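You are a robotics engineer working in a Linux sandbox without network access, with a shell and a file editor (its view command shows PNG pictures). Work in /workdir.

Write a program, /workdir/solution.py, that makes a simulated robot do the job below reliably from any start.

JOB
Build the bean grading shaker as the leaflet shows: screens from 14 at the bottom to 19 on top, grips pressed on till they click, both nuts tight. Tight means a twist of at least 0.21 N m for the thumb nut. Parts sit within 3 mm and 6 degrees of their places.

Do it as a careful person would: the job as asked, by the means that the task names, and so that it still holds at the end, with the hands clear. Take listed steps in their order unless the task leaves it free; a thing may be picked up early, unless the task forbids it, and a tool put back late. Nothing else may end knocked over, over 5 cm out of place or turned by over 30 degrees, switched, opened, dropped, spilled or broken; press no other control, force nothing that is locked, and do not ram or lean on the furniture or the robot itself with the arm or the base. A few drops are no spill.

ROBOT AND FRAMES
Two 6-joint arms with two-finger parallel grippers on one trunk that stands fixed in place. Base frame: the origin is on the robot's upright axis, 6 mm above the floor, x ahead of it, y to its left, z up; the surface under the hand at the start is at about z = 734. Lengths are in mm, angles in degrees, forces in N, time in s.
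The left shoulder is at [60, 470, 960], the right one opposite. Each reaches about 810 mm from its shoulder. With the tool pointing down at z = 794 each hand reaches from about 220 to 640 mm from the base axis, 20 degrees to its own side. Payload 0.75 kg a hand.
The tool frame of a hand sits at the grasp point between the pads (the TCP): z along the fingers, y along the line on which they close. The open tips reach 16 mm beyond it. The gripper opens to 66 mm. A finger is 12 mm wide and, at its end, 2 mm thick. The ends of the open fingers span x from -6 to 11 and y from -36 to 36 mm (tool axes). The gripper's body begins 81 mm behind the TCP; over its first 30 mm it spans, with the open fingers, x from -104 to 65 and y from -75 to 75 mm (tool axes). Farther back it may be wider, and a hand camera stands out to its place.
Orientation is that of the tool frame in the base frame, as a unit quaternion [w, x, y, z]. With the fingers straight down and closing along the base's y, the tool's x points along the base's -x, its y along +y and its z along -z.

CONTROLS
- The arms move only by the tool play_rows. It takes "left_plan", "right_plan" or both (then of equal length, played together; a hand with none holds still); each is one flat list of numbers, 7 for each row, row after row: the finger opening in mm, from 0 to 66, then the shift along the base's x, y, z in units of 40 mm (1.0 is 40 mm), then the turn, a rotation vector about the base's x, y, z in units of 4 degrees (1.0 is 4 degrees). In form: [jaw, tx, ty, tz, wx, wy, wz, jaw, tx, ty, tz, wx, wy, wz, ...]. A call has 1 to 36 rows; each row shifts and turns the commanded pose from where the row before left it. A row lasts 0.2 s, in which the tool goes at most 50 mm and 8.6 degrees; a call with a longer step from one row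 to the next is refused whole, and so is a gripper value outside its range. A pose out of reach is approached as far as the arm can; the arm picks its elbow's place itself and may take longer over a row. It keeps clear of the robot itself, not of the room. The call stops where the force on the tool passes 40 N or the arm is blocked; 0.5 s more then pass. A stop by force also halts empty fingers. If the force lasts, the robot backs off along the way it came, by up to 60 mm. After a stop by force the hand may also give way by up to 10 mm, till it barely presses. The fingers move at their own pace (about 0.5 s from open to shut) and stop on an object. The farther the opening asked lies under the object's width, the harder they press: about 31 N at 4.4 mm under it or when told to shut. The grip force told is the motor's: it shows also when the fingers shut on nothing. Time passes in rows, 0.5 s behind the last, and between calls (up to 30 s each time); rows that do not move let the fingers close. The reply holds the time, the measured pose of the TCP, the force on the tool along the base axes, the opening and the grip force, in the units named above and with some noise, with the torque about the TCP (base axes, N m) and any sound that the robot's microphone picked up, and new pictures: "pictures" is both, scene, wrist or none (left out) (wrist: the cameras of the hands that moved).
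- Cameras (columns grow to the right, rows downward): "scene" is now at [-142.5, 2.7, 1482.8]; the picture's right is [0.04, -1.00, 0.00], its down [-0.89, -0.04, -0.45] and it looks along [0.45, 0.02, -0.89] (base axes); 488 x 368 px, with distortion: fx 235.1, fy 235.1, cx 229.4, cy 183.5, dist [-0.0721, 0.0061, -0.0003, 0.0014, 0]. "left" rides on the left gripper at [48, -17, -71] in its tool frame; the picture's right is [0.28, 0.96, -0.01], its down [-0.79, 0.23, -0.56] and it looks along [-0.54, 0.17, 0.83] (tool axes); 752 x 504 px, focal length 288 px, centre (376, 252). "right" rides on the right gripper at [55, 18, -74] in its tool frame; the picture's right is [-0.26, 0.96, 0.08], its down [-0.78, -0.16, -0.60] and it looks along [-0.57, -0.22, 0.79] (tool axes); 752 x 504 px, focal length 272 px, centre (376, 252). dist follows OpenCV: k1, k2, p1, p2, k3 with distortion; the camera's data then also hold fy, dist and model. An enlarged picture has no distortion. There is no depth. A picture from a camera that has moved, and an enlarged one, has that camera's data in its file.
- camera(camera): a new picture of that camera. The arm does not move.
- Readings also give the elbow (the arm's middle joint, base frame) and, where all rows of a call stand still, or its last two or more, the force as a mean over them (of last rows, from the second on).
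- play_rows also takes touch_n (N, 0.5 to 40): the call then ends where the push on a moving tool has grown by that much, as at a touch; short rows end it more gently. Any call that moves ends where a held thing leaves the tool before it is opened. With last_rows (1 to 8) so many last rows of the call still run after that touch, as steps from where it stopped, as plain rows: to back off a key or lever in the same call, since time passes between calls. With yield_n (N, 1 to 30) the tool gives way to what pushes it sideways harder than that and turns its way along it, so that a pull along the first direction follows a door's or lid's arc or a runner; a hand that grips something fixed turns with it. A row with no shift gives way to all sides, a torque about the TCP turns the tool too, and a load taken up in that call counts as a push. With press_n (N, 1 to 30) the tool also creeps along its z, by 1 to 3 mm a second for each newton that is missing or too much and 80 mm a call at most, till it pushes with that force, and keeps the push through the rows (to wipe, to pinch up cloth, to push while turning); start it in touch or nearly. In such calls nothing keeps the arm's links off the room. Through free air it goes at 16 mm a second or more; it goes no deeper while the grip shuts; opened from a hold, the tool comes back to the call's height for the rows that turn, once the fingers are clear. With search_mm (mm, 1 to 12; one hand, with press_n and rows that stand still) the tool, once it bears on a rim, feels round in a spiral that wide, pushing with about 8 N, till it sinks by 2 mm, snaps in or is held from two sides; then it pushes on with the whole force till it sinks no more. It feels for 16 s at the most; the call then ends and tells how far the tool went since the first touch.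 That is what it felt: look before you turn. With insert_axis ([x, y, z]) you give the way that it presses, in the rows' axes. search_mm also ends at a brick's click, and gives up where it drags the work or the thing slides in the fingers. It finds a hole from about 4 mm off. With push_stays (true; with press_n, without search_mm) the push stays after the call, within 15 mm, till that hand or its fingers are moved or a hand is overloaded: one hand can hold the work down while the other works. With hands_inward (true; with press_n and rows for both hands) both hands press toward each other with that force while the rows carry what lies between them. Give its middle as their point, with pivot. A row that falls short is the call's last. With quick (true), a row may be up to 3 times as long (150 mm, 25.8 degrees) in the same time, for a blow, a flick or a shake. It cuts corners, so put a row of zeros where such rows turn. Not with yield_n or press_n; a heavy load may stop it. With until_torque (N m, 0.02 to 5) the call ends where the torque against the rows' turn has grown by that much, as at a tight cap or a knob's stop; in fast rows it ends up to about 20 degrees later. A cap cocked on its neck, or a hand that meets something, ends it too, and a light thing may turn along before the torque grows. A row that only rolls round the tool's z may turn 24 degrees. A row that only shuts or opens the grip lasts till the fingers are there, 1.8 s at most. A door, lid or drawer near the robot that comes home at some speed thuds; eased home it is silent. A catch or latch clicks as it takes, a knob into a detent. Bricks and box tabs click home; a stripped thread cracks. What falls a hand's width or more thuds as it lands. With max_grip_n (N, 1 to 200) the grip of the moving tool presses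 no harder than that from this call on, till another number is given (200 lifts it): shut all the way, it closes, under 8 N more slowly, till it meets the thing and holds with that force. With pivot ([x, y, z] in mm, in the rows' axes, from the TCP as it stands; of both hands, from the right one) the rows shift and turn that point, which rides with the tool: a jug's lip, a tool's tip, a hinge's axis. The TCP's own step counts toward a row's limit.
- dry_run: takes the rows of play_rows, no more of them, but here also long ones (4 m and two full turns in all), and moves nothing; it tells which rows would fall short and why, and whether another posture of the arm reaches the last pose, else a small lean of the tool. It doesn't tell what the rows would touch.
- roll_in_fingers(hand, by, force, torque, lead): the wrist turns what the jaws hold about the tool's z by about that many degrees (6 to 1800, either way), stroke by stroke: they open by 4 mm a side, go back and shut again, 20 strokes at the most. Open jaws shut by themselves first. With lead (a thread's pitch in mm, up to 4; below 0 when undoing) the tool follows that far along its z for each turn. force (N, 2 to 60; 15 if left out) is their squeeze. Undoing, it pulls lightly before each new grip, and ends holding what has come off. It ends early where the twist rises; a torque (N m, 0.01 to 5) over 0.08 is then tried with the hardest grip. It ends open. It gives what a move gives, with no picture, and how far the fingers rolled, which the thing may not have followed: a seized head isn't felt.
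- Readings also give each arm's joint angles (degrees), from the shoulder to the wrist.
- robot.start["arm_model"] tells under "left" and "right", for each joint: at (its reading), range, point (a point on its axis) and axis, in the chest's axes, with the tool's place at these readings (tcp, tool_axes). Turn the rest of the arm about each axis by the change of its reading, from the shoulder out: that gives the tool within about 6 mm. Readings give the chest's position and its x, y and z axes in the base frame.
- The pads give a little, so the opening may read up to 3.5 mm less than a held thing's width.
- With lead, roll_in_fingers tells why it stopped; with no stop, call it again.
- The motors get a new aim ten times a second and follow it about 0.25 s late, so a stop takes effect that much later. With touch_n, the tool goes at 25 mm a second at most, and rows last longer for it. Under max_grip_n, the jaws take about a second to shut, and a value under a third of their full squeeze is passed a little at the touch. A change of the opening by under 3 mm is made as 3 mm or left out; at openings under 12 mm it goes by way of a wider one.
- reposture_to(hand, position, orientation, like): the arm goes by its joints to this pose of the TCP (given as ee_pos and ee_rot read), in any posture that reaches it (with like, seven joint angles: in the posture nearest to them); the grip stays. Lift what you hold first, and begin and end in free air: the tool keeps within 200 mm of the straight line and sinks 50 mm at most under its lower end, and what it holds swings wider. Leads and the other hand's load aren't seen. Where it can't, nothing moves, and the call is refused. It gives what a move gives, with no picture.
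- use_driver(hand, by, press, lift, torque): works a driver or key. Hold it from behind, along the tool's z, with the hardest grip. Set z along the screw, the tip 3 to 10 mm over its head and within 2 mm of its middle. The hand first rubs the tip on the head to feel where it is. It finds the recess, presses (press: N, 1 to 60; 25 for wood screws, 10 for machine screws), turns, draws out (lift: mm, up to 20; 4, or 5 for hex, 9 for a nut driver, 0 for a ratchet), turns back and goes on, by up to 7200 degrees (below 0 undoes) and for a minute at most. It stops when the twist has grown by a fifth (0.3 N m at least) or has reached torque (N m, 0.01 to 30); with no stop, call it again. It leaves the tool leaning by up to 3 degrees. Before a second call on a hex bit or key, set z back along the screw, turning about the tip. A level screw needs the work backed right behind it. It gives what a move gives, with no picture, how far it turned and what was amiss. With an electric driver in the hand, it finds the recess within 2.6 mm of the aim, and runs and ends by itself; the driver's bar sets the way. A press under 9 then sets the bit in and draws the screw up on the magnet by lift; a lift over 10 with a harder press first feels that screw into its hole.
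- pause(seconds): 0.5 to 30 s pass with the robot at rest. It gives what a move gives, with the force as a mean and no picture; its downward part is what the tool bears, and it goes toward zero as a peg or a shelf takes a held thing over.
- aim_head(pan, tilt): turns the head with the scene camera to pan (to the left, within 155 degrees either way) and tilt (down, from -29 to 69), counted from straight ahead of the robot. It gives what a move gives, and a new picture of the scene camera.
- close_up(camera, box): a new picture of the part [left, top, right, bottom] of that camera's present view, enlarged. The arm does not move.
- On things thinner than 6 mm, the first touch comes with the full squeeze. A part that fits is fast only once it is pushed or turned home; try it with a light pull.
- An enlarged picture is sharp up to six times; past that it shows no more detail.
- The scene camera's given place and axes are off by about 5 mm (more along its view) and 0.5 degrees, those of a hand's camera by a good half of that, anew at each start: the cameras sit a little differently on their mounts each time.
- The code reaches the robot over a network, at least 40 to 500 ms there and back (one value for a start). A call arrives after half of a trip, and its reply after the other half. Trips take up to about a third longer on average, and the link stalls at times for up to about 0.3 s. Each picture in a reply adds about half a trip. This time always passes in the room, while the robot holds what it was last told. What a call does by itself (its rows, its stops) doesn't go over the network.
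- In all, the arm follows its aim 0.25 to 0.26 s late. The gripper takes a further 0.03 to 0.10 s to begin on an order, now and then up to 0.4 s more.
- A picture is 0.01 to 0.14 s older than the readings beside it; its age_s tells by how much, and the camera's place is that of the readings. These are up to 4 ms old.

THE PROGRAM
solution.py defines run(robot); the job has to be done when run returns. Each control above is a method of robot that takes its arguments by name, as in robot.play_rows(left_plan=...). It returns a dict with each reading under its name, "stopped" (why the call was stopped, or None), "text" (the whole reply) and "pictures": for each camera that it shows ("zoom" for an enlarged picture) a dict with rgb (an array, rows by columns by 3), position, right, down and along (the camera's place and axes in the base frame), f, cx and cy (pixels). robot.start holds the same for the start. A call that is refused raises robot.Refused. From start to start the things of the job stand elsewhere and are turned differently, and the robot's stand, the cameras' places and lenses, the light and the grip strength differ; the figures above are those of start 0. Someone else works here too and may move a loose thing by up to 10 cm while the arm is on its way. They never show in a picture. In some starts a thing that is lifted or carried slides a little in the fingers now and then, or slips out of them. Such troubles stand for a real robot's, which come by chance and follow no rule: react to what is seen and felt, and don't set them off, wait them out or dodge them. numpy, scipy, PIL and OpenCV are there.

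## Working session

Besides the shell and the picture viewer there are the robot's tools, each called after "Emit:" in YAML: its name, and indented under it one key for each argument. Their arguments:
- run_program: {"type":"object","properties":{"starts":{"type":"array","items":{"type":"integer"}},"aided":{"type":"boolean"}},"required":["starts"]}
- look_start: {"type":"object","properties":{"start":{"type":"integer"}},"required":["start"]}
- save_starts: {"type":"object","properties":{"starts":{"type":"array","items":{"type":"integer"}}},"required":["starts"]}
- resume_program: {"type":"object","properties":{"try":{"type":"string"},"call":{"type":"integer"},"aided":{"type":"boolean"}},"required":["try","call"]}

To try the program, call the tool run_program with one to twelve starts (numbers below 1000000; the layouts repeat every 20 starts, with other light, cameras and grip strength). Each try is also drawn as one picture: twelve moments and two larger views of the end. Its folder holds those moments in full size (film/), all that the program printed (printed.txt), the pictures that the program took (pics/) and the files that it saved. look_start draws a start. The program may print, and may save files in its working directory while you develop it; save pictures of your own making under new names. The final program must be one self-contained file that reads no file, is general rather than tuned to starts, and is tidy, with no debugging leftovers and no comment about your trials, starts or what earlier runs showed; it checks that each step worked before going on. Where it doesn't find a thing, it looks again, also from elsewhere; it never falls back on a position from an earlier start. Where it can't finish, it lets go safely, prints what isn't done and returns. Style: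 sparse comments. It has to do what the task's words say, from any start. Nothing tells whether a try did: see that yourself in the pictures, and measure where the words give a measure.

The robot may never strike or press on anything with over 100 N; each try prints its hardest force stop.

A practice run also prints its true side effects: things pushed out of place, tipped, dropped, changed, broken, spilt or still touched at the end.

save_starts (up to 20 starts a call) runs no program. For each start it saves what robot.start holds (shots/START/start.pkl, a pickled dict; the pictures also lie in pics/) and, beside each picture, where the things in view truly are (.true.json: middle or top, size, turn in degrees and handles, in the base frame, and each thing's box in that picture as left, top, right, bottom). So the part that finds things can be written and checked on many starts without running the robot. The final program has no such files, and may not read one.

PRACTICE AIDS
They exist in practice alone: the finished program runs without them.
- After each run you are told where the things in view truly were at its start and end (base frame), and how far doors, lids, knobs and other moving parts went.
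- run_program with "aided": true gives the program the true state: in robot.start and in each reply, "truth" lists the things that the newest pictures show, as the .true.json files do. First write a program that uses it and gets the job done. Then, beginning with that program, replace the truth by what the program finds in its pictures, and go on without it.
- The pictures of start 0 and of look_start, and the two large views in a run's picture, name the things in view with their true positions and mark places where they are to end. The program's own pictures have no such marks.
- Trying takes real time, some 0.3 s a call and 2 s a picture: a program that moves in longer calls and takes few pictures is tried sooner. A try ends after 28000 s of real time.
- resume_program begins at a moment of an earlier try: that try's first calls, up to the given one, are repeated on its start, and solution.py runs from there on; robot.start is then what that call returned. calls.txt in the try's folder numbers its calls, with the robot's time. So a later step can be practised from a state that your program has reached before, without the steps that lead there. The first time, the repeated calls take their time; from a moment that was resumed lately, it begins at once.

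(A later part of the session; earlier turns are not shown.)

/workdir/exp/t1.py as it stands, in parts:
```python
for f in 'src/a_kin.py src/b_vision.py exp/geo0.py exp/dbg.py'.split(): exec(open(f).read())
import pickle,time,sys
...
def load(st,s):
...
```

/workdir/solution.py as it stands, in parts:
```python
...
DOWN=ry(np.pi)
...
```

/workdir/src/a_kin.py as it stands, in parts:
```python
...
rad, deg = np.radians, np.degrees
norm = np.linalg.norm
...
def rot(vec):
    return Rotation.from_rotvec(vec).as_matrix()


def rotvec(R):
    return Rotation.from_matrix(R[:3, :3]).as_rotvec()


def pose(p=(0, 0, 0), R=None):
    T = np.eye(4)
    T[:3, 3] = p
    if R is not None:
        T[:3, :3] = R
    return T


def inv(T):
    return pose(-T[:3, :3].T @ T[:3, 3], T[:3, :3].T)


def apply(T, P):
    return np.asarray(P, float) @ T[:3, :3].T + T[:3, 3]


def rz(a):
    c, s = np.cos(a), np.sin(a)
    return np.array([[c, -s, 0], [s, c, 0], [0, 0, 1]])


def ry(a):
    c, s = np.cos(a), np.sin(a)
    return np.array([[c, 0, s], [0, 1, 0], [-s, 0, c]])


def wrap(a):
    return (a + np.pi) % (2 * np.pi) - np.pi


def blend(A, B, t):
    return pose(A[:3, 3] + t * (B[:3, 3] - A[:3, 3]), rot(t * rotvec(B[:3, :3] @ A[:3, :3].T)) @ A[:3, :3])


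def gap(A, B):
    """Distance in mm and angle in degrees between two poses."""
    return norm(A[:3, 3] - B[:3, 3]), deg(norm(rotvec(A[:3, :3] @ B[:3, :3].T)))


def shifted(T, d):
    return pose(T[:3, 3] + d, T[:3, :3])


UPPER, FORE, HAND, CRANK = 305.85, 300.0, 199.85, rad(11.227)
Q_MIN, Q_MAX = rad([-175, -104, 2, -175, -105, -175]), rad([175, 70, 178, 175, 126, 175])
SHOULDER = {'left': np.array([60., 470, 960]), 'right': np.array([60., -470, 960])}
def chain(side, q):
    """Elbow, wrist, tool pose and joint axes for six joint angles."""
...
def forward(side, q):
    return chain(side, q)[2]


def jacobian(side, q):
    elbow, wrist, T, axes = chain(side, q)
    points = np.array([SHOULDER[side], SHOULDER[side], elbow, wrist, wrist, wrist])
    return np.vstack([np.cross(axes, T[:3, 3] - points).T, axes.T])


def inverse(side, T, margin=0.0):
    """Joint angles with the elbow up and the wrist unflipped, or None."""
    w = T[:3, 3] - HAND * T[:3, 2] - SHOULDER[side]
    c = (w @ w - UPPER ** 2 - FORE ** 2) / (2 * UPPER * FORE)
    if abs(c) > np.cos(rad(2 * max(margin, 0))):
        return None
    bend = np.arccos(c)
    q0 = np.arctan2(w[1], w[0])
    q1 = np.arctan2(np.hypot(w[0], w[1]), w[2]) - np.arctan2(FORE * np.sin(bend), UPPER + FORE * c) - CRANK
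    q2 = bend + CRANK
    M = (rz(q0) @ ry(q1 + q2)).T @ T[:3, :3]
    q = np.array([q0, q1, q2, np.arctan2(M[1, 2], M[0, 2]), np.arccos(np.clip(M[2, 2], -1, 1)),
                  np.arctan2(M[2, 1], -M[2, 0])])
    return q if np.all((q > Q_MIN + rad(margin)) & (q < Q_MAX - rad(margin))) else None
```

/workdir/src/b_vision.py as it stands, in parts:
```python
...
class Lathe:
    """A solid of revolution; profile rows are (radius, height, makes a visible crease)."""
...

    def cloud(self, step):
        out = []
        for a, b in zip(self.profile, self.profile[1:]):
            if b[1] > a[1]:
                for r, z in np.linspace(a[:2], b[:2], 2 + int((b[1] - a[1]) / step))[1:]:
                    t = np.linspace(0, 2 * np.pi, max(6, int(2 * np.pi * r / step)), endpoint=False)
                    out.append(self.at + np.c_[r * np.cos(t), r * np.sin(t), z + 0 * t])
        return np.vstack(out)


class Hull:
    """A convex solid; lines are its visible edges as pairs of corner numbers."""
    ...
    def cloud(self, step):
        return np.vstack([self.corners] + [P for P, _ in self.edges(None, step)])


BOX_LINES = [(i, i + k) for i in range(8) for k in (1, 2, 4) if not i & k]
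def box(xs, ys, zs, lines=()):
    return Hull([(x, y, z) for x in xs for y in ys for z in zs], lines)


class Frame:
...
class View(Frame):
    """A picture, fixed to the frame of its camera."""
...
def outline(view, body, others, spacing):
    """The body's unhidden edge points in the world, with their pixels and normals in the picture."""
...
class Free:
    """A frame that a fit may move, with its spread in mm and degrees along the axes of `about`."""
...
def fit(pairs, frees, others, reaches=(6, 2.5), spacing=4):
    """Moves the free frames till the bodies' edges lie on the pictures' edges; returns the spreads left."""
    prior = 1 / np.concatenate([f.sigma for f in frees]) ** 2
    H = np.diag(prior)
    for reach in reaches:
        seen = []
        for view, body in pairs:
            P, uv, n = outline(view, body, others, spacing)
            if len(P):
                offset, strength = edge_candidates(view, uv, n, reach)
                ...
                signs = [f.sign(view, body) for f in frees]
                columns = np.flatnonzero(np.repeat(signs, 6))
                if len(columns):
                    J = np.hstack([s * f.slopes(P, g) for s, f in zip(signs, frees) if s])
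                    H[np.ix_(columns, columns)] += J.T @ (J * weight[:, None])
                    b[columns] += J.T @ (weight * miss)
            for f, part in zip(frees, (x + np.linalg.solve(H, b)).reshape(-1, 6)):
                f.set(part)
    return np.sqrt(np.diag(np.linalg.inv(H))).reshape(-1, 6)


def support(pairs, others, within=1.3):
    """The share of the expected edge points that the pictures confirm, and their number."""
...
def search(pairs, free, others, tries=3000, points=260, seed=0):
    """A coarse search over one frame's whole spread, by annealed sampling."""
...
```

View /tmp/a.png

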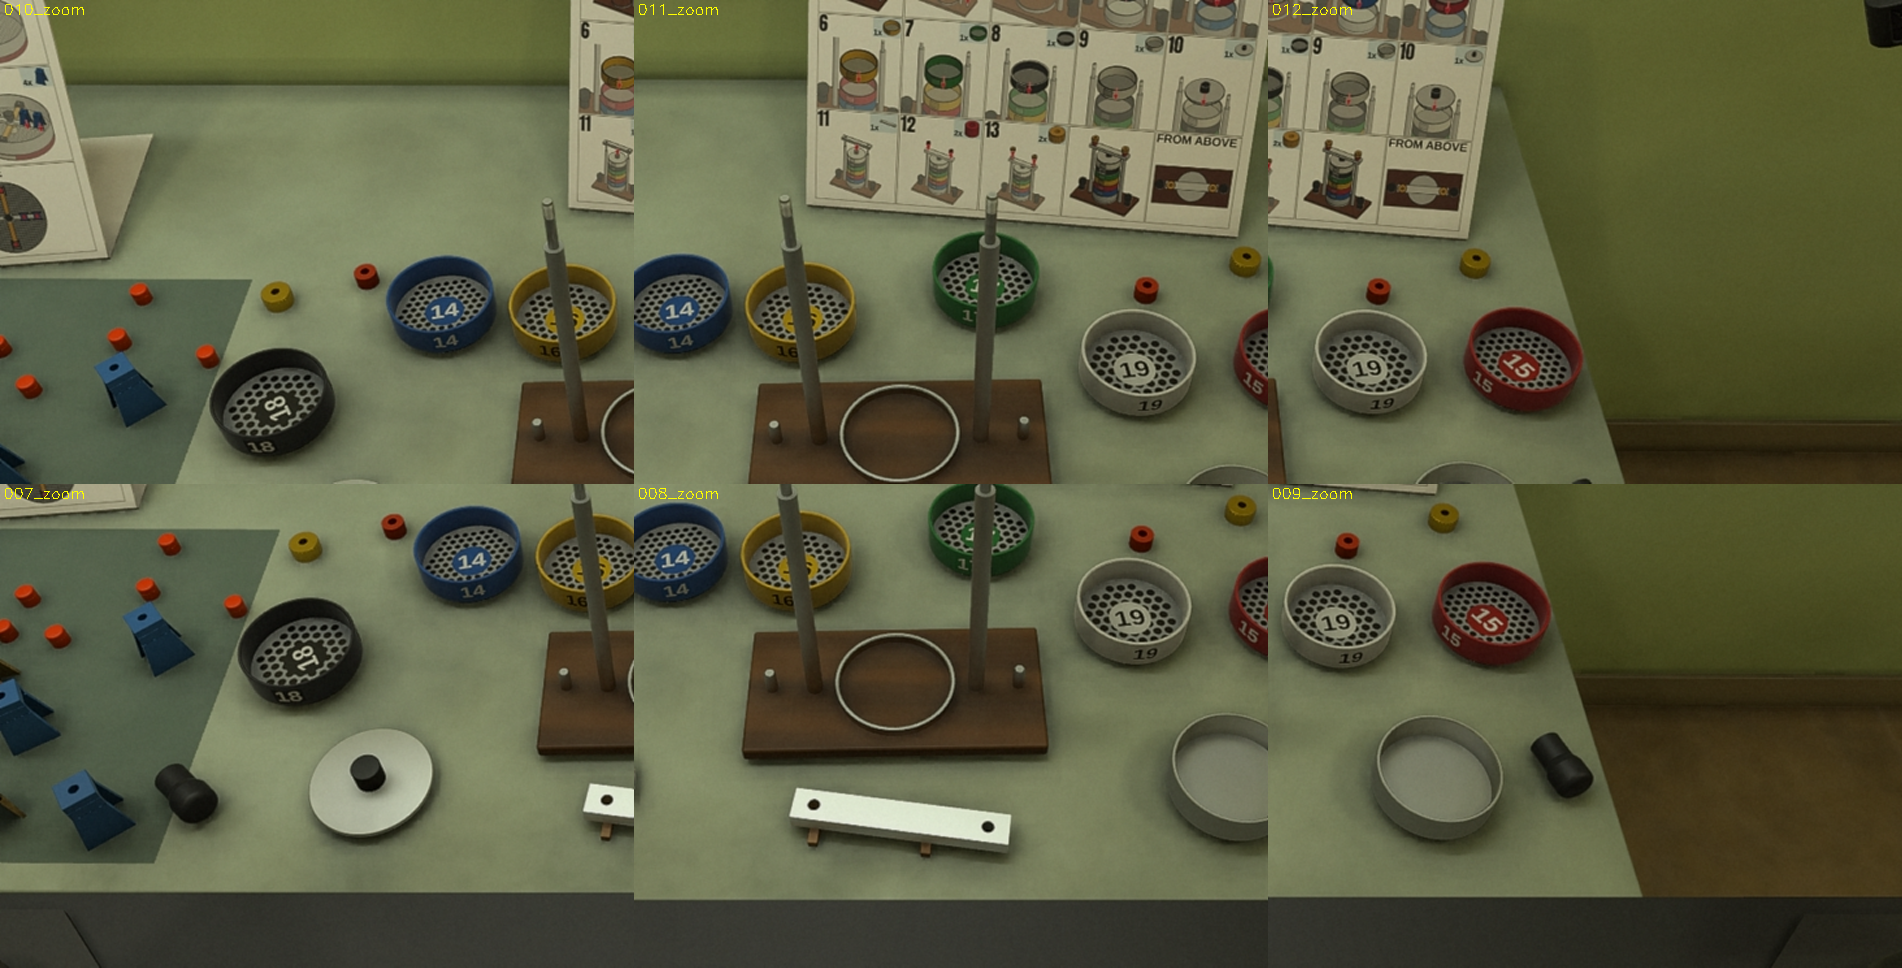

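```bash
cd /workdir && python3 - <<'E'
import pickle,glob,json,numpy as np
log=pickle.load(open('runs/007_start2/log.pkl','rb'))
r=log[-1][1]
print({k:v for k,v in r.items() if k not in('pictures','truth')})
print({k:v for k,v in r['pictures']['right'].items() if k!='rgb'})
print(r['truth'][0])
for st in range(22):
    T={}
    fs=glob.glob(f'runs/00[5-8]_start{st}/log.pkl')
    items=[]
    if fs:
        for t,r in pickle.load(open(fs[-1],'rb')): items+=r.get('truth',[])
    for f in glob.glob(f'shots/{st}/pics/*.true.json'):
        j=json.load(open(f)); items+= j if isinstance(j,list) else j.get('things',[])
    for t in items:
        c=t.get('centre') or t.get('middle')
        if c is None: continue
        if not any(k[0]==t['name'] and abs(k[1]-c[0])+abs(k[2]-c[1])<12 for k in T): T[(t['name'],c[0],c[1])]=t
    pickle.dump(list(T.values()),open(f'exp/truth{st}.pkl','wb'))
    print(st,len(T),[(np.round(t.get('centre') or t.get('middle')).tolist()) for k,t in T.items() if k[0]=='leaflet'],[(k[0][-6:],round(k[1]),round(k[2])) for k in T if k[1]>640 and k[0]!='leaflet'],[(k[0][-6:],t['tilt']) for k,t in T.items() if t.get('tilt',0)>3 and not 80<t['tilt']<88])
E
mkdir -p exp/truth && mv exp/truth*.pkl exp/truth/
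```

```text
{'stopped': None, 'text': "time: 32.0\nleft_ee_pos: [399.8, 361.9, 896.9]\nleft_ee_rot: [0.041, 0.818, 0.573, 0.0]\nleft_ft_force: [0.2, -0.5, 4.6]\nleft_mean force: [1.04, -0.82, 4.78]\nleft_moment: [0.1, 0.33, -0.01]\nleft_gripper_width: 66.0\nleft_finger_force: 0.2\nleft_joint angles: [16.0, 5.5, 0.0, 116.1, 3.6, 54.7, -96.0]\nleft_elbow: [145.0, 445.9, 1252.9]\nright_ee_pos: [398.5, -296.5, 900.1]\nright_ee_rot: [-0.035, 0.819, -0.573, -0.001]\nright_ft_force: [1.6, 1.3, 4.5]\nright_mean force: [1.3, 1.64, 5.28]\nright_moment: [-0.05, 0.32, -0.05]\nright_gripper_width: 66.0\nright_finger_force: 0.0\nright_joint angles: [26.0, 9.2, 0.0, 110.1, 2.4, 57.3, -85.3]\nright_elbow: [155.9, -422.9, 1247.0]\nright joints allow a turn about the tool's z of: [260.0, -90.0]\nchest position: [0.1, 0.1, 960.1]\nchest axes: [[1.0, 0.0, 0.0], [0.0, 1.0, 0.0], [0.0, 0.0, 1.0]]\nhead pan, tilt: [0.0, 50.0]", 'time': 32.0, 'left_ee_pos': [399.8, 361.9, 896.9], 'left_ee_rot': [0.041, 0.818, 0.573, 0.0], 'left_ft_force': [0.2, -0.5, 4.6], 'left_mean force': [1.04, -0.82, 4.78], 'left_moment': [0.1, 0.33, -0.01], 'left_gripper_width': 66.0, 'left_finger_force': 0.2, 'left_joint angles': [16.0, 5.5, 0.0, 116.1, 3.6, 54.7, -96.0], 'left_elbow': [145.0, 445.9, 1252.9], 'right_ee_pos': [398.5, -296.5, 900.1], 'right_ee_rot': [-0.035, 0.819, -0.573, -0.001], 'right_ft_force': [1.6, 1.3, 4.5], 'right_mean force': [1.3, 1.64, 5.28], 'right_moment': [-0.05, 0.32, -0.05], 'right_gripper_width': 66.0, 'right_finger_force': 0.0, 'right_joint angles': [26.0, 9.2, 0.0, 110.1, 2.4, 57.3, -85.3], 'right_elbow': [155.9, -422.9, 1247.0], "right joints allow a turn about the tool's z of": [260.0, -90.0], 'chest position': [0.1, 0.1, 960.1], 'chest axes': [[1.0, 0.0, 0.0], [0.0, 1.0, 0.0], [0.0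, 0.0, 1.0]], 'head pan, tilt': [0.0, 50.0]}
{'position': array([ 398.6, -355.3,  966.4]), 'right': array([-0.998 , -0.06  , -0.0209]), 'down': array([-0.0574,  0.7105,  0.7014]), 'along': array([-0.0272,  0.7011, -0.7125]), 'f': 281.6, 'cx': 376.0, 'cy': 252.0, 'age_s': 0.129}
{'name': 'catch pan', 'centre': [314.0, -234.0, 755.0], 'size': [98.0, 98.0, 35.0], 'yaw': 11.0, 'tilt': 0, 'foot_top_z': [737.0, 772.0]}
0 21 [[793.0, -250.0, 871.0]] [] []
1 20 [] [('buffer', 642, -202), ('mb nut', 648, -322)] []
2 17 [] [] []
3 19 [] [] []
4 18 [] [] []
5 18 [] [] [('mp bar', 6)]
6 16 [] [('screen', 686, 172)] []
7 18 [] [('screen', 690, 180)] []
8 18 [] [('screen', 687, 195), ('mb nut', 689, 292)] []
9 19 [] [('screen', 692, 177), ('screen', 677, -240), ('mb nut', 684, -327)] [('mp bar', 5)]
10 19 [] [('buffer', 683, 209), ('mb nut', 696, 418)] []
11 18 [] [('buffer', 721, 226)] [('mp bar', 5)]
12 18 [] [('screen', 649, -108), ('screen', 651, -240), ('mb nut', 702, -403)] []
13 19 [] [('buffer', 687, -315)] [('mp bar', 25)]
14 16 [] [('buffer', 647, -180), ('mb nut', 681, -158)] [('mp bar', 5), ('n ribs', 180)]
15 18 [] [] []
16 18 [] [('screen', 694, 161)] []
17 19 [] [] [('mp bar', 6)]
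18 19 [] [('mb nut', 703, -386)] [('mp bar', 5)]
19 18 [] [('mb nut', 641, -286)] []
20 19 [] [] []
21 19 [] [('buffer', 642, -202), ('mb nut', 648, -322)] []
```

```bash
cd /workdir && python3 - <<'E'
s=open('src/b_vision.py').read()
s=s.replace("returns the spreads left.\"\"\"","returns their covariance.\"\"\"").replace("return np.sqrt(np.diag(np.linalg.inv(H))).reshape(-1, 6)","return np.linalg.inv(H)")
open('src/b_vision.py','w').write(s)
E
cat > src/c_parts.py <<'E'


# ---------------------------------------------------------------- the kit and the hand

ROD_X, ROD_TOP, ROD_STEP, PIN_X, PIN_TOP, BOARD = 65.6, 278.8, 238.0, 100.2, 37.6, 15.9
RIM, WALL, DRUM, SPIGOT = 47.9, 2.4, 34.7, 7.2
PROFILES = {
    'screen': [(0, 0, 0), (43, 0, 0), (45, SPIGOT, 0), (RIM, SPIGOT, 1), (RIM, DRUM, 1), (RIM - WALL, DRUM, 1),
               (RIM - WALL, 9.4, 1), (0, 9.4, 0)],
    'pan': [(0, 0, 0), (43, 0, 0), (45, SPIGOT, 0), (RIM, SPIGOT, 1), (RIM, DRUM, 1), (RIM - WALL, DRUM, 1),
            (RIM - WALL, 8, 0), (0, 8, 0)],
    'lid': [(0, 0, 0), (43, 0, 0), (45, SPIGOT, 0), (RIM, SPIGOT, 0), (RIM, 10.4, 1), (11.1, 10.4, 1),
            (11.1, 30.2, 1), (0, 30.2, 0)],
    'buffer': [(3.9, 0, 0), (10.45, 0, 1), (10.45, 14.8, 1), (3.9, 14.8, 1), (3.9, 0, 0)],
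    'nut': [(3.7, 0, 0), (13.35, 0, 1), (13.35, 14.9, 1), (3.7, 14.9, 1), (3.7, 0, 0)],
    'grip': [(0, 20, 0), (4.8, 20, 0), (4.8, 0, 1), (12.5, 0, 1), (12.5, 24, 0), (15.5, 29, 0), (15.5, 43, 0),
             (12, 48, 1), (0, 48, 0)],
    'ring': [(48.4, BOARD, 0), (48.4, 25, 1), (45.6, 25, 1), (45.6, BOARD, 0)],
    'rod': [(6.65, BOARD, 0), (6.65, ROD_STEP, 1), (3.6, ROD_STEP, 1), (3.6, ROD_TOP - .9, 0), (2.7, ROD_TOP, 1),
            (0, ROD_TOP, 0)],
    'pin': [(4.75, BOARD, 0), (4.75, PIN_TOP - 2.4, 0), (3.3, PIN_TOP, 1), (0, PIN_TOP, 0)],
    'hole': [(4.3, 13, 1), (4.3, 0, 0)]}


def shapes_of(kind, scale):
    def lathe(name, x=0.0):
        return Lathe(np.array(PROFILES[name]) * [scale, scale, 1], x * scale)

    def slab(x, y, z):
        return box(*np.array([(-x, x), (-y, y), (0, z)]) * scale, BOX_LINES)

    if kind == 'bar':
        return [slab(81.7, 12.55, 13), lathe('hole', -ROD_X), lathe('hole', ROD_X)]
    if kind == 'base':
        return [slab(120.2, 59.2, BOARD), lathe('ring'), lathe('rod', -ROD_X), lathe('rod', ROD_X),
                lathe('pin', -PIN_X), lathe('pin', PIN_X)]
    return [lathe(kind)]


class Part(Frame):
    def __init__(self, kind, T, scale, name=None):
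        super().__init__(T, None, shapes_of(kind, scale), name or kind)
        self.kind = kind
        self.resize(scale)

    def resize(self, scale):
        self.shapes = shapes_of(self.kind, scale)
        self.points = np.vstack([s.cloud(6) for s in self.shapes])
        self.height = self.points[:, 2].max()

    @property
    def middle(self):
        return apply(self.T, Z * self.height / 2)


def finger(sign):
    rows = [(16, -4, 10.5, -.3, 2.5), (-30, -19, 19, 3.8, 23), (-50, -27, 28, 5.8, 27), (-72, -20, 20, 8, 27)]
    return Hull([(x, sign * y, z) for z, x0, x1, y0, y1 in rows for x in (x0, x1) for y in (y0, y1)])


def prism(radius, zs):
    a = np.arange(8) * np.pi / 4
    return Hull([(x, y, z) for x, y in 1.04 * radius * np.c_[np.cos(a), np.sin(a)] for z in zs])


def hand_body(mount):
    lens = apply(mount, box((-14, 14), (-14, 14), (-24, -1)).corners)
    arm = [(x, mount[1, 3] + y, -108) for x in (20, 60) for y in (-12, 12)]
    return [box((-22, 22), (-77, 77), (-95, -72)), box((-36, 33), (-77, 77), (-103, -93)),
            box((-120, 20), (-25, 25), (-143, -94)), prism(45, (-235, -140)), Hull(np.vstack([lens, arm]))]
E
cat > src/d_arm.py <<'E'


# ---------------------------------------------------------------- one arm

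# Spread of the joint offsets, the sag, the camera's mount and the shoulder's place against the work.
ERROR_SPREAD = np.r_[rad([.8, 1, 1, 2.2, 2.5, 2.5]), rad([.01, .3, .5, 2, 2, 2]), 3, 3, 3, rad([.3, .3, .3]),
                     7, 7, 7, rad([.3, .3, .6])]
FRICTION_BAND = rad([.18, 1.1, .3, .2, .3, .3])
WORK = pose([450, 0, 800])


def camera_pose(picture):
    U, _, V = np.linalg.svd(np.array([picture['right'], picture['down'], picture['along']]).T)
    return pose(picture['position'], U @ V)


def read_pose(reply, side):
    return pose(reply[side + '_ee_pos'], Rotation.from_quat(np.roll(reply[side + '_ee_rot'], -1)).as_matrix())


def twist(x):
    return pose(x[:3], rot(x[3:6]))


def own_weight(side, q):
    elbow, wrist, T, axes = chain(side, q)
    S = SHOULDER[side]
    levers = np.array([.3 * S + .7 * elbow, (elbow + wrist) / 2, apply(T, [-8, 0, -115])])[:, None] \
        - [S, S, elbow, wrist, wrist, wrist]
    masses = np.array([[.8] * 2 + [0] * 4, [.75] * 3 + [0] * 3, [.9] * 6])
    return 9.81e-3 * np.sum(masses * (levers[..., 0] * axes[:, 1] - levers[..., 1] * axes[:, 0]), 0)


class Arm:
    def __init__(self, robot, side):
        self.robot, self.side, self.sign = robot, side, 1 if side == 'left' else -1
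        self.aim = read_pose(robot.start, side)
        self.mount = inv(self.aim) @ camera_pose(robot.start['pictures'][side])
        self.tool = Frame(np.eye(4), None, hand_body(self.mount))
        self.fingers = [Frame(np.eye(4), self.tool, [finger(sign)]) for sign in (-1, 1)]
        self.camera = Frame(self.mount, self.tool)
        self.error, self.sightings, self.trim = np.zeros(24), [], np.eye(4)
        self.band = np.array([-FRICTION_BAND, FRICTION_BAND])
        self.jaw, self.held = 66.0, None
        self.read(robot.start)

    def read(self, reply):
        self.reply = reply
        self.q = inverse(self.side, read_pose(reply, self.side), None)
        self.width = reply[self.side + '_gripper_width']
        self.force, self.moment = (np.array(reply[self.side + key]) for key in ('_ft_force', '_moment'))
        self.tool.T = self.place(self.q)
        for frame, sign in zip(self.fingers, (-1, 1)):
            frame.local = pose(sign * Y * self.width / 2)

    def modelled(self, q):
        e = self.error
        return WORK @ twist(e[18:]) @ inv(WORK) @ forward(self.side, q + e[:6] + e[6:12] * own_weight(self.side, q))

    def place(self, q):
        """Where the tool truly is at these joint readings."""
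        return self.trim @ self.modelled(q)

    def solve(self, T, margin=4):
        """The joint readings at which the tool truly is at T, or None."""
        e = self.error
        q = inverse(self.side, WORK @ inv(self.trim @ WORK @ twist(e[18:])) @ T, margin)
        if q is None:
            return None
        q = q - e[:6]
        q = q - e[6:12] * own_weight(self.side, q - e[6:12] * own_weight(self.side, q))
        return q if allowed(q, margin) else None

    def calibrate(self):
        """Fits the error model to the camera poses seen so far; returns the misfit."""
        for _ in range(5):
            H, b = np.diag(ERROR_SPREAD ** -2), -self.error / ERROR_SPREAD ** 2
            misfit = -b @ self.error
            for age, (q, seen, covariance) in enumerate(reversed(self.sightings)):
                T = self.modelled(q)
                C = T @ self.mount @ twist(self.error[12:])
                miss = inv(C) @ seen
                miss = np.r_[miss[:3, 3], rotvec(miss)]
                J = carry(C, T) @ jacobian(self.side, q + self.error[:6])
                J = np.hstack([J, J * own_weight(self.side, q), np.eye(6), carry(C, WORK)])
                weight = np.linalg.inv(covariance + np.diag([.7] * 3 + [rad(.17)] * 3) ** 2 * (1 + age / 20))
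                size = miss @ weight @ miss
                weight /= 1 + size / 20 if self.error.any() else 1
                H, b, misfit = H + J.T @ weight @ J, b + J.T @ weight @ miss, misfit + 20 * np.log1p(size / 20)
            self.error = self.error + np.linalg.solve(H, b)
        self.camera.local, self.trim = self.mount @ twist(self.error[12:]), np.eye(4)
        self.tool.T = self.place(self.q)
        return misfit

    def play(self, poses, **options):
        rows = []
        for T in poses:
            mm, degrees = gap(T, self.aim)
            n = int(max(mm / 48, degrees / 8.3)) + 1
            step = np.r_[(T[:3, 3] - self.aim[:3, 3]) / 40, deg(rotvec(T[:3, :3] @ self.aim[:3, :3].T)) / 4] / n
            rows += [[self.jaw, *step]] * n
            self.aim = T
        for i in range(0, len(rows), 36):
            plan = {self.side + '_plan': [float(v) for row in rows[i:i + 36] for v in row]}
            self.read(self.robot.play_rows(**plan, **options))
            if self.reply['stopped']:
                print('STOP', self.reply['stopped'])
                break

    def follow(self, path, pace=25, free=True, rest=1, **options):
        """Moves through joint waypoints, leading each joint by its friction band."""
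        q, lead, poses = self.q, inverse(self.side, self.aim, None) - self.q, []
        for goal in path:
            way = np.sign(goal - q) * (np.abs(goal - q) > rad([.02, .03, .03, .08, .08, .15]))
            lead = np.select([way < 0, way > 0], self.band, lead)
            move = jacobian(self.side, (q + goal) / 2) @ (goal - q)
            n = int(max(norm(move[:3]), 4 * deg(norm(move[3:]))) / pace) + 1
            poses += [forward(self.side, q + (goal - q) * (k + 1) / n + lead) for k in range(n)]
            q = goal
        self.play(poses + poses[-1:] * rest, **options)
        if free:
            lag = (inverse(self.side, self.aim, None) - self.q).clip(-3 * FRICTION_BAND - rad(.4), 3 * FRICTION_BAND + rad(.4))
            self.band = np.where([way < 0, way > 0], lag, self.band)
        self.way = way

    def line(self, T, step=12):
        start = self.tool.T
        mm, degrees = gap(start, T)
        n = int(max(mm, 3 * degrees) / step) + 1
        return [self.solve(blend(start, T, (k + 1) / n), 0) for k in range(n)]

    def settle(self, T, within=.6, tries=6):
        """Goes straight to T and corrects till the readings agree."""
        for _ in range(tries):
            miss = T[:3, 3] - self.tool.p
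            if norm(miss * [1, 1, .5]) < within and gap(T, self.tool.T)[1] < 1.2 * within:
                break
            self.follow(self.line(T), 10)

    def grip(self, opening, **options):
        self.jaw = float(np.clip(opening, 0, 66))
        self.play([self.aim] * 2, **options)
E
python3 - <<'E'
s=open('/workdir/src/a_kin.py').read()
i=s.index('def inverse(')
s=s[:i]+'''def carry(frame, about):
    """Turns a small world motion about one pose's origin into a motion in another pose's axes."""
    R, d = frame[:3, :3].T, frame[:3, 3] - about[:3, 3]
    return np.block([[R, R @ np.cross(np.eye(3), d).T], [0 * R, R]])


def allowed(q, margin):
    return bool(np.all((q > Q_MIN + rad(margin)) & (q < Q_MAX - rad(margin))))


def inverse(side, T, margin=0.0):
    """Joint angles with the elbow up and the wrist unflipped; with a margin, None where they are out of range."""
    w = T[:3, 3] - HAND * T[:3, 2] - SHOULDER[side]
    bend = np.arccos(np.clip((w @ w - UPPER ** 2 - FORE ** 2) / (2 * UPPER * FORE), -1, 1))
    q0 = np.arctan2(w[1], w[0])
    q1 = np.arctan2(np.hypot(w[0], w[1]), w[2]) - np.arctan2(FORE * np.sin(bend), UPPER + FORE * np.cos(bend)) - CRANK
    q2 = bend + CRANK
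    M = (rz(q0) @ ry(q1 + q2)).T @ T[:3, :3]
    q = np.array([q0, q1, q2, np.arctan2(M[1, 2], M[0, 2]), np.arccos(np.clip(M[2, 2], -1, 1)),
                  np.arctan2(M[2, 1], -M[2, 0])])
    return q if margin is None or allowed(q, margin) else None
'''
s=s.replace("rad([-175, -104, 2, -175, -105, -175]), rad([175, 70, 178, 175, 126, 175])","rad([-110, -80, 27, -120, 12, -172]), rad([110, 68, 170, 120, 124, 172])")
s=s.replace("def wrap(a):","DOWN = ry(np.pi)\n\n\ndef wrap(a):")
open('/workdir/src/a_kin.py','w').write(s)
E
cat > exp/dev.py <<'E'

import pickle,time,traceback
np.set_printoptions(precision=2,suppress=True,linewidth=170)
def draw(view,bodies,others,k=2,spacing=4):
    im=cv2.resize(view.rgb[...,::-1],None,fx=k,fy=k,interpolation=cv2.INTER_CUBIC)
    for b in bodies:
        P,uv,n=outline(view,b,others,spacing)
        for u in uv: cv2.circle(im,tuple(int(v) for v in ((u+.5)*k-.5)*16),12,(255,0,255),-1,cv2.LINE_AA,4)
    return im
def zoom0(robot,cam,p,P,k):
    d=np.array(P,float)-p['position']; x=np.array([d@p['right'],d@p['down']])/(d@p['along'])
    if 'dist' in p: r2=x@x; x=x*(1+p['dist'][0]*r2+p['dist'][1]*r2*r2)
    c=x*p['f']+[p['cx'],p['cy']]; H,W=p['rgb'].shape[:2]; w,h=W/k/2,H/k/2
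    c=np.clip(c,[w,h],[W-w,H-h])
    return robot.close_up(camera=cam,box=[int(c[0]-w),int(c[1]-h),int(c[0]+w),int(c[1]+h)])
def truth_parts(truth,s):
    out=[]
    for t in truth:
        kind=t['name'].split()[-1]
        if kind in('grip','ribs','leaflet'): continue
        out.append(Part(kind,pose([*t['centre'][:2],t['foot_top_z'][0]],rz(rad(t['yaw']))),s,t['name']))
    return out
def extra(r):
    return [l for l in r['text'].split('\n') if not l.startswith(('left_','right_','chest','head pan','time','left joints','right joints'))]
def sight(a,parts,mm,dg,log=None):
    p=a.robot.camera(camera=a.side)['pictures'][a.side]
    cam=Frame(a.camera.T); v=View(p,cam); pairs=[(v,b) for b in parts if b is not a.held]
    fing=[Frame(inv(a.camera.T)@f.T,cam,f.shapes) for f in a.fingers+([a.held] if a.held else [])]
    f=Free(cam,mm,dg,a.tool.T@pose([0,0,-150]))
    if dg>.5: search(pairs,f,parts+fing,6000)
    f=Free(cam,5,1)
    C=fit(pairs,[f],parts+fing); sup=support(pairs,parts+fing)
    Tt=cam.T@inv(a.camera.local)
    print('sight',sup,'pred err',Tt[:3,3]-a.tool.p,deg(rotvec(Tt[:3,:3]@a.tool.T[:3,:3].T)),'sd',np.sqrt(np.diag(C))[:3])
    if sup[0]>.5: a.sightings.append((a.q,cam.T,C)); a.calibrate()
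    return v
E
cat > exp/e5.py <<'E'
def run(robot):
    arms={s:Arm(robot,s) for s in SHOULDER}; a=arms['right']; g=-1
    parts=truth_parts(robot.start['truth'],1.032); base=[p for p in parts if p.kind=='base'][0]
    for b in arms.values():
        b.follow(b.line(pose([330,b.aim[1,3]+b.sign*40,1090],DOWN)))
        b.follow([b.solve(pose([330,470*b.sign,1080],rz(rad(-65*b.sign))@DOWN))])
    robot.aim_head(pan=0,tilt=50)
    sight(a,parts,6,3)
    by=base.p[1]
    for i,(P,yaw,lean,roll) in enumerate([((340,by+230*g,1085),50,25,-45),((400,by+330*g,890),40,5,70),((330,by+300*g,880),10,35,30),((520,by+300*g,900),70,30,40),((300,by+250*g,880),60,-5,-30)]):
        a.follow([a.solve(pose(P,rz(rad(-g*yaw))@ry(-rad(lean))@rz(rad(-g*roll))@DOWN))]); sight(a,parts,4,1.5)
    print('err',deg(a.error[:12]),a.error[12:15],a.error[18:21])
    def st(tag,T=None):
        lag=inverse(a.side,a.aim,None)-a.q; J=jacobian(a.side,a.q); tau=J[:3].T@a.force/1000+J[3:].T@a.moment
        print(tag,'t',a.reply['time'],'miss',(a.tool.p-T[:3,3]) if T is not None else a.tool.p,round(gap(T,a.tool.T)[1],2) if T is not None else '','lag',deg(lag),'tau',tau,'F',a.force,extra(a.reply))
    rng=np.random.default_rng(0)
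    for P,lean in [((450,-320,1030),30),((560,-420,830),20),((330,-400,830),0)]:
        T=pose(P,rz(rad(30))@ry(-rad(lean))@DOWN)
        a.follow([a.solve(T)]); st('big',T)
        for i in range(3): a.follow(a.line(T),10); st(' fix',T)
        for d in [(0,0,-10),(0,0,-10),(1.5,0,0),(0,-1.5,0),(0,0,15)]:
            T=shifted(T,d); a.follow(a.line(T),6); st(str(d),T); a.follow(a.line(T),6); st(' fix',T)
    # press on the table
    z=base.p[2]; a.grip(0)
    T=pose([480,-440,z+40],DOWN); a.settle(shifted(T,[0,0,50])); a.settle(T); sight(a,parts,1,.4); T=pose([480,-440,z+20],DOWN); a.settle(T); st('hover',T)
    for i in range(12):
        a.play([shifted(a.aim,[0,0,-2.5]),shifted(a.aim,[0,0,-5])]+[shifted(a.aim,[0,0,-5])]*2); st('push%d'%i,T)
        if a.reply['stopped'] or a.force[2]>28: break
    keep=a.sightings[:]; sight(a,parts,3,1.5); a.sightings=keep; a.calibrate()
    a.settle(shifted(T,[0,0,10])); st('up',T)
    for k in (3,12):
        a.play([shifted(a.aim,[0,0,-5*i]) for i in range(1,16)],touch_n=k); st('touch',T)
        a.play([a.aim]*3); st('still',T)
        a.play([shifted(a.aim,[0,0,10*i]) for i in range(1,7)]); st('up60',T)
        R=read_pose(a.reply,a.side)
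        a.read(robot.reposture_to(hand='right',position=list(R[:3,3]),orientation=list(np.roll(Rotation.from_matrix(R[:3,:3]).as_quat(),1)),like=a.reply['right_joint angles'])); a.aim=R; st('repost',T)
        a.settle(shifted(T,[0,0,10])); st('up',T)
    a.settle(T)
    a.play([a.aim]*15,press_n=20); st('press',T)
    a.play([a.aim]*3); st('still',T)
    a.play([shifted(a.aim,[0,0,10*i]) for i in range(1,9)]); st('up80',T)
E
cat src/a_kin.py src/b_vision.py src/c_parts.py src/d_arm.py exp/dev.py exp/e5.py > solution.py; python3 -c "import solution"
```

```text
(no output)
```

Emit:
run_program:
  starts: [20]
  aided: true

```text
start 20: the program crashed; ended at 0 s after 0 calls; force stops 0; side effects: none; picture: runs/009_start20/film.png
truly, at the start (base frame, mm): catch pan middle [294.0, -318.0, 752.0], turned -164.0 degrees; blue grading screen middle [619.0, 103.0, 752.0], turned -118.0 degrees; red grading screen middle [392.0, -402.0, 752.0], turned -101.0 degrees; yellow grading screen middle [597.0, -71.0, 752.0], turned -127.0 degrees; green grading screen middle [574.0, -216.0, 752.0], turned -89.0 degrees; black grading screen middle [487.0, 224.0, 752.0], turned -119.0 degrees; white grading screen middle [543.0, -340.0, 752.0], turned -98.0 degrees; shaker lid middle [402.0, 89.0, 750.0], turned -110.0 degrees; clamp bar middle [362.0, -72.0, 749.0], turned -104.0 degrees; rubber buffer middle [490.0, 97.0, 742.0], turned -22.0 degrees; thumb nut middle [609.0, 256.0, 742.0], turned -86.0 degrees; shaker grip middle [392.0, 248.0, 749.0], turned -11.0 degrees; thumb nut middle [556.0, -497.0, 742.0], turned -180.0 degrees; shaker grip middle [409.0, -496.0, 749.0], turned -127.0 degrees; shaker base middle [453.0, -108.0, 878.0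], turned -100.0 degrees; wooden ribs middle [359.0, -69.0, 738.0], turned -97.0 degrees
truly, at the end (base frame, mm): catch pan middle [294.0, -318.0, 752.0], turned -164.0 degrees; blue grading screen middle [619.0, 103.0, 752.0], turned -118.0 degrees; red grading screen middle [392.0, -402.0, 752.0], turned -101.0 degrees; yellow grading screen middle [597.0, -71.0, 752.0], turned -127.0 degrees; green grading screen middle [574.0, -216.0, 752.0], turned -89.0 degrees; black grading screen middle [487.0, 224.0, 752.0], turned -119.0 degrees; white grading screen middle [543.0, -340.0, 752.0], turned -98.0 degrees; shaker lid middle [402.0, 89.0, 750.0], turned -110.0 degrees; clamp bar middle [362.0, -72.0, 749.0], turned -104.0 degrees; rubber buffer middle [490.0, 97.0, 742.0], turned -22.0 degrees; thumb nut middle [609.0, 256.0, 742.0], turned -86.0 degrees; shaker grip middle [392.0, 248.0, 749.0], turned -11.0 degrees; thumb nut middle [556.0, -497.0, 742.0], turned -180.0 degrees; shaker grip middle [409.0, -496.0, 749.0], turned -127.0 degrees; shaker base middle [453.0, -108.0, 878.0], turned -100.0 degrees; wooden ribs middle [359.0, -69.0, 738.0], turned -97.0 degrees
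Traceback (most recent call last):
  File "solution.py", line 693, in run
    parts=truth_parts(robot.start['truth'],1.032); base=[p for p in parts if p.kind=='base'][0]
  File "solution.py", line 675, in truth_parts
    out.append(Part(kind,pose([*t['centre'][:2],t['foot_top_z'][0]],rz(rad(t['yaw']))),s,t['name']))
               ~~~~^^^^^^^^^^^^^^^^^^^^^^^^^^^^^^^^^^^^^^^^^^^^^^^^^^^^^^^^^^^^^^^^^^^^^^^^^^^^^^^^
  File "solution.py", line 486, in __init__
    self.resize(scale)
    ~~~~~~~~~~~^^^^^^^
  File "solution.py", line 490, in resize
    self.points = np.vstack([s.cloud(6) for s in self.shapes])
                             ~~~~~~~^^^
  File "solution.py", line 182, in cloud
    return np.vstack(out)
           ~~~~~~~~~^^^^^
ValueError: need at least one array to concatenate
```

```bash
cd /workdir && python3 - <<'E'
s=open('src/b_vision.py').read()
s=s.replace("""    def cloud(self, step):
        out = []
""","""    def cloud(self, step):
        out = [np.zeros((0, 3))]
""")
open('src/b_vision.py','w').write(s)
E
cat src/a_kin.py src/b_vision.py src/c_parts.py src/d_arm.py exp/dev.py exp/e5.py > solution.py; python3 -c "
from solution import *
print([len(Part(k,np.eye(4),1).points) for k in ('base','bar','screen','nut','grip','lid')])
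A=pose([10,20,30],rot([.1,.2,.3])); B=pose([100,-20,5]); x=np.array([.1,.2,.3,.001,.002,-.001])
A2=B@twist(x)@inv(B)@A; m=inv(A)@A2; print(m[:3,3],rotvec(m)*1000,carry(A,B)@x*[1,1,1,1000,1000,1000])
print(own_weight('left',rad([0,20,80,0,80,0])))"
```

```text
[964, 140, 343, 39, 141, 187]
[0.16 0.26 0.53] [ 1.72  1.49 -0.9 ] [ 0.16  0.26  0.53  1.72  1.49 -0.9 ]
[0.   7.2  3.77 0.   0.07 0.  ]
```

Emit:
run_program:
  starts: [20]
  aided: true

```text
start 20: the program crashed; ended at 23 s after 10 calls; force stops 0; side effects: none; picture: runs/010_start20/film.png
truly, at the start (base frame, mm): catch pan middle [294.0, -318.0, 752.0], turned -164.0 degrees; blue grading screen middle [619.0, 103.0, 752.0], turned -118.0 degrees; red grading screen middle [392.0, -402.0, 752.0], turned -101.0 degrees; yellow grading screen middle [597.0, -71.0, 752.0], turned -127.0 degrees; green grading screen middle [574.0, -216.0, 752.0], turned -89.0 degrees; black grading screen middle [487.0, 224.0, 752.0], turned -119.0 degrees; white grading screen middle [543.0, -340.0, 752.0], turned -98.0 degrees; shaker lid middle [402.0, 89.0, 750.0], turned -110.0 degrees; clamp bar middle [362.0, -72.0, 749.0], turned -104.0 degrees; rubber buffer middle [490.0, 97.0, 742.0], turned -22.0 degrees; thumb nut middle [609.0, 256.0, 742.0], turned -86.0 degrees; shaker grip middle [392.0, 248.0, 749.0], turned -11.0 degrees; thumb nut middle [556.0, -497.0, 742.0], turned -180.0 degrees; shaker grip middle [409.0, -496.0, 749.0], turned -127.0 degrees; shaker base middle [453.0, -108.0, 878.0], turned -100.0 degrees; wooden ribs middle [359.0, -69.0, 738.0], turned -97.0 degrees
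truly, at the end (base frame, mm): catch pan middle [294.0, -318.0, 752.0], turned -164.0 degrees; blue grading screen middle [619.0, 103.0, 752.0], turned -118.0 degrees; red grading screen middle [392.0, -402.0, 752.0], turned -101.0 degrees; yellow grading screen middle [597.0, -71.0, 752.0], turned -127.0 degrees; green grading screen middle [574.0, -216.0, 752.0], turned -89.0 degrees; black grading screen middle [487.0, 224.0, 752.0], turned -119.0 degrees; white grading screen middle [543.0, -340.0, 752.0], turned -98.0 degrees; shaker lid middle [402.0, 89.0, 750.0], turned -110.0 degrees; clamp bar middle [362.0, -72.0, 749.0], turned -104.0 degrees; rubber buffer middle [490.0, 97.0, 742.0], turned -22.0 degrees; rubber buffer middle [604.0, -433.0, 742.0], turned 111.0 degrees; thumb nut middle [609.0, 256.0, 742.0], turned -86.0 degrees; shaker grip middle [392.0, 248.0, 749.0], turned -11.0 degrees; thumb nut middle [556.0, -497.0, 742.0], turned -180.0 degrees; shaker grip middle [409.0, -496.0, 749.0], turned -127.0 degrees; sweeper brush middle [412.0, 391.0, 755.0], turned -133.0 degrees
sight (np.float64(0.8962011771000535), 1869) pred err [ 4.73 -2.12  3.15] [-0.24 -2.06  0.47] sd [0.46 0.54 0.3 ]
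sight (np.float64(0.9259259259259259), 1485) pred err [-5.21 -4.39 -3.03] [ 0.33 -0.31 -0.05] sd [0.44 0.36 0.19]
sight (np.float64(0.9245541838134431), 1458) pred err [-2.82  0.44 -3.24] [-0.22  0.29  0.02] sd [0.23 0.19 0.13]
Traceback (most recent call last):
  File "solution.py", line 701, in run
    a.follow([a.solve(pose(P,rz(rad(-g*yaw))@ry(-rad(lean))@rz(rad(-g*roll))@DOWN))]); sight(a,parts,4,1.5)
    ~~~~~~~~^^^^^^^^^^^^^^^^^^^^^^^^^^^^^^^^^^^^^^^^^^^^^^^^^^^^^^^^^^^^^^^^^^^^^^^^^
  File "solution.py", line 626, in follow
    way = np.sign(goal - q) * (np.abs(goal - q) > rad([.02, .03, .03, .08, .08, .15]))
                  ~~~~~^~~
TypeError: unsupported operand type(s) for -: 'NoneType' and 'float'
```

```bash
cd /workdir && sed -i 's/((330,by+300\*g,880),10,35,30)/((400,by+300*g,900),0,20,30)/' exp/e5.py && cat src/a_kin.py src/b_vision.py src/c_parts.py src/d_arm.py exp/dev.py exp/e5.py > solution.py; python3 -c "
from solution import *
by=-108;g=-1
for P,yaw,lean,roll in [((400,by+300*g,900),0,20,30),((520,by+300*g,900),70,30,40),((300,by+250*g,880),60,-5,-30)]: print(deg(inverse('right',pose(P,rz(rad(-g*yaw))@ry(-rad(lean))@rz(rad(-g*roll))@DOWN),None)))
for P,lean in [((450,-320,1030),30),((560,-420,830),20),((330,-400,830),0)]: print(deg(inverse('right',pose(P,rz(rad(30))@ry(-rad(lean))@DOWN),None)))
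"
```

```text
[ 12.86  -4.53 130.44  -7.67  34.79 -11.59]
[  -4.28   21.27   97.61   34.78   57.53 -132.45]
[ 27.07  -3.29 131.08  -3.26  56.45  -1.03]
[ 18.24  -6.36 108.23   7.77  48.92 -15.34]
[  2.06  29.06  96.74  15.31  37.37 -38.77]
[ 14.53   4.07 134.57   0.    41.36 -15.47]
```

Emit:
run_program:
  starts: [20]
  aided: true

```text
start 20: the program ran to its end; ended at 181 s after 118 calls; force stops 2, the hardest at 50 N; side effects: none; picture: runs/011_start20/film.png
truly, at the start (base frame, mm): catch pan middle [294.0, -318.0, 752.0], turned -164.0 degrees; blue grading screen middle [619.0, 103.0, 752.0], turned -118.0 degrees; red grading screen middle [392.0, -402.0, 752.0], turned -101.0 degrees; yellow grading screen middle [597.0, -71.0, 752.0], turned -127.0 degrees; green grading screen middle [574.0, -216.0, 752.0], turned -89.0 degrees; black grading screen middle [487.0, 224.0, 752.0], turned -119.0 degrees; white grading screen middle [543.0, -340.0, 752.0], turned -98.0 degrees; shaker lid middle [402.0, 89.0, 750.0], turned -110.0 degrees; clamp bar middle [362.0, -72.0, 749.0], turned -104.0 degrees; rubber buffer middle [490.0, 97.0, 742.0], turned -22.0 degrees; thumb nut middle [609.0, 256.0, 742.0], turned -86.0 degrees; shaker grip middle [392.0, 248.0, 749.0], turned -11.0 degrees; thumb nut middle [556.0, -497.0, 742.0], turned -180.0 degrees; shaker grip middle [409.0, -496.0, 749.0], turned -127.0 degrees; shaker base middle [453.0, -108.0, 878.0], turned -100.0 degrees; wooden ribs middle [359.0, -69.0, 738.0], turned -97.0 degrees
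truly, at the end (base frame, mm): catch pan middle [294.0, -318.0, 752.0], turned -164.0 degrees; blue grading screen middle [619.0, 103.0, 752.0], turned -118.0 degrees; red grading screen middle [392.0, -402.0, 752.0], turned -101.0 degrees; yellow grading screen middle [597.0, -71.0, 752.0], turned -127.0 degrees; green grading screen middle [574.0, -216.0, 752.0], turned -89.0 degrees; black grading screen middle [487.0, 224.0, 752.0], turned -119.0 degrees; white grading screen middle [543.0, -340.0, 752.0], turned -98.0 degrees; shaker lid middle [402.0, 89.0, 750.0], turned -110.0 degrees; clamp bar middle [362.0, -72.0, 749.0], turned -104.0 degrees; rubber buffer middle [490.0, 97.0, 742.0], turned -22.0 degrees; rubber buffer middle [604.0, -433.0, 742.0], turned 111.0 degrees; thumb nut middle [609.0, 256.0, 742.0], turned -86.0 degrees; shaker grip middle [392.0, 248.0, 749.0], turned -11.0 degrees; shaker grip middle [409.0, -496.0, 749.0], turned -127.0 degrees; shaker base middle [453.0, -108.0, 878.0], turned -100.0 degrees; sweeper brush middle [412.0, 391.0, 755.0], turned -133.0 degrees
.14  -1.25  -0.81 -10.12   0.44] tau [0.47 2.78 2.1  0.29 0.1  0.05] F [-2.7  1.1 -6.5] ['stops so far: 1, the hardest at 40 N']
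repost t 143.8 miss [-9.57 -2.32 42.61] 2.71 lag [ 0.07 -0.2   0.07 -0.02 -0.21  0.19] tau [-0.37 -1.42 -0.87 -0.2  -0.03 -0.05] F [ 0.5 -1.   3.3] ['stops so far: 1, the hardest at 40 N']
STOP stopped in row 7 (right hand): the force on the tool passed its limit at 50 N (the readings are from after the stop); the commanded pose is now the measured one
up t 152.1 miss [-5.62 -2.29 11.69] 1.6 lag [ 0.23  1.95  0.12  0.58 -3.03 -0.3 ] tau [ 0.15 -1.94 -2.3  -0.   -0.86 -0.01] F [4.2 0.6 2.6] ['stops so far: 2, the hardest at 50 N']
STOP stopped in row 6 (right hand): the force on the tool changed by as much as was asked; the commanded pose now lies on the row's line, as far along as the tool got
touch t 154.1 miss [-6.97 -2.7  -4.39] 1.91 lag [ 0.34 10.81 -2.11  0.49 -9.99 -0.19] tau [ 0.09 -1.24 -0.3   0.07  0.03  0.03] F [-1.3  0.2  3. ] ['stops so far: 2, the hardest at 50 N', "stopped in row 6 (right hand): the force on the tool changed by as much as was asked; the commanded pose now lies on the row's line, as far along as the tool got"]
still t 155.4 miss [-6.97 -2.7  -4.39] 1.91 lag [ 0.34 10.81 -2.11  0.49 -9.99 -0.19] tau [ 0.21 -1.27 -0.4   0.08  0.05 -0.02] F [-0.9  0.4  3.1] ['stops so far: 2, the hardest at 50 N']
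up60 t 157.4 miss [-11.2   -3.22  43.69] 3.63 lag [  0.36   7.8    0.85   0.42 -11.66  -0.08] tau [-0.53  3.17  2.54 -0.13  0.21  0.05] F [-3.4 -1.4 -7.2] ['stops so far: 2, the hardest at 50 N']
repost t 158.4 miss [-12.1   -3.02  42.16] 3.86 lag [-0.03 -0.18 -0.06 -0.02  0.01  0.1 ] tau [ 0.01 -1.86 -1.18  0.03 -0.04  0.01] F [0.8 0.1 4.3] ['stops so far: 2, the hardest at 50 N']
up t 166.6 miss [-0.18 -0.57 10.01] 0.21 lag [-0.34 -2.38 -0.59  0.09  0.15 -0.55] tau [0.17 2.7  1.64 0.19 0.14 0.07] F [-1.1  0.5 -6. ] ['stops so far: 2, the hardest at 50 N']
press t 177.3 miss [ 4.89  0.48 -4.64] 1.47 lag [ 0.02 -3.08 -0.3   0.17  2.25 -0.1 ] tau [-0.24 -5.85  2.54 -0.18  3.65 -0.05] F [-15.9  -1.8  22.6] ['stops so far: 2, the hardest at 50 N']
still t 178.6 miss [ 4.99  0.48 -4.64] 1.47 lag [ 0.02 -3.09 -0.27  0.17  2.23 -0.1 ] tau [-0.58 -5.83  2.74 -0.27  3.75 -0.04] F [-16.5  -2.6  22.8] ['stops so far: 2, the hardest at 50 N']
up80 t 180.9 miss [ 1.64  1.65 51.14] 0.47 lag [-0.12 -5.62 -1.45 -0.03  4.11  0.15] tau [0.5  3.13 2.41 0.19 0.2  0.01] F [-3.   1.  -7.1] ['stops so far: 2, the hardest at 50 N']
```

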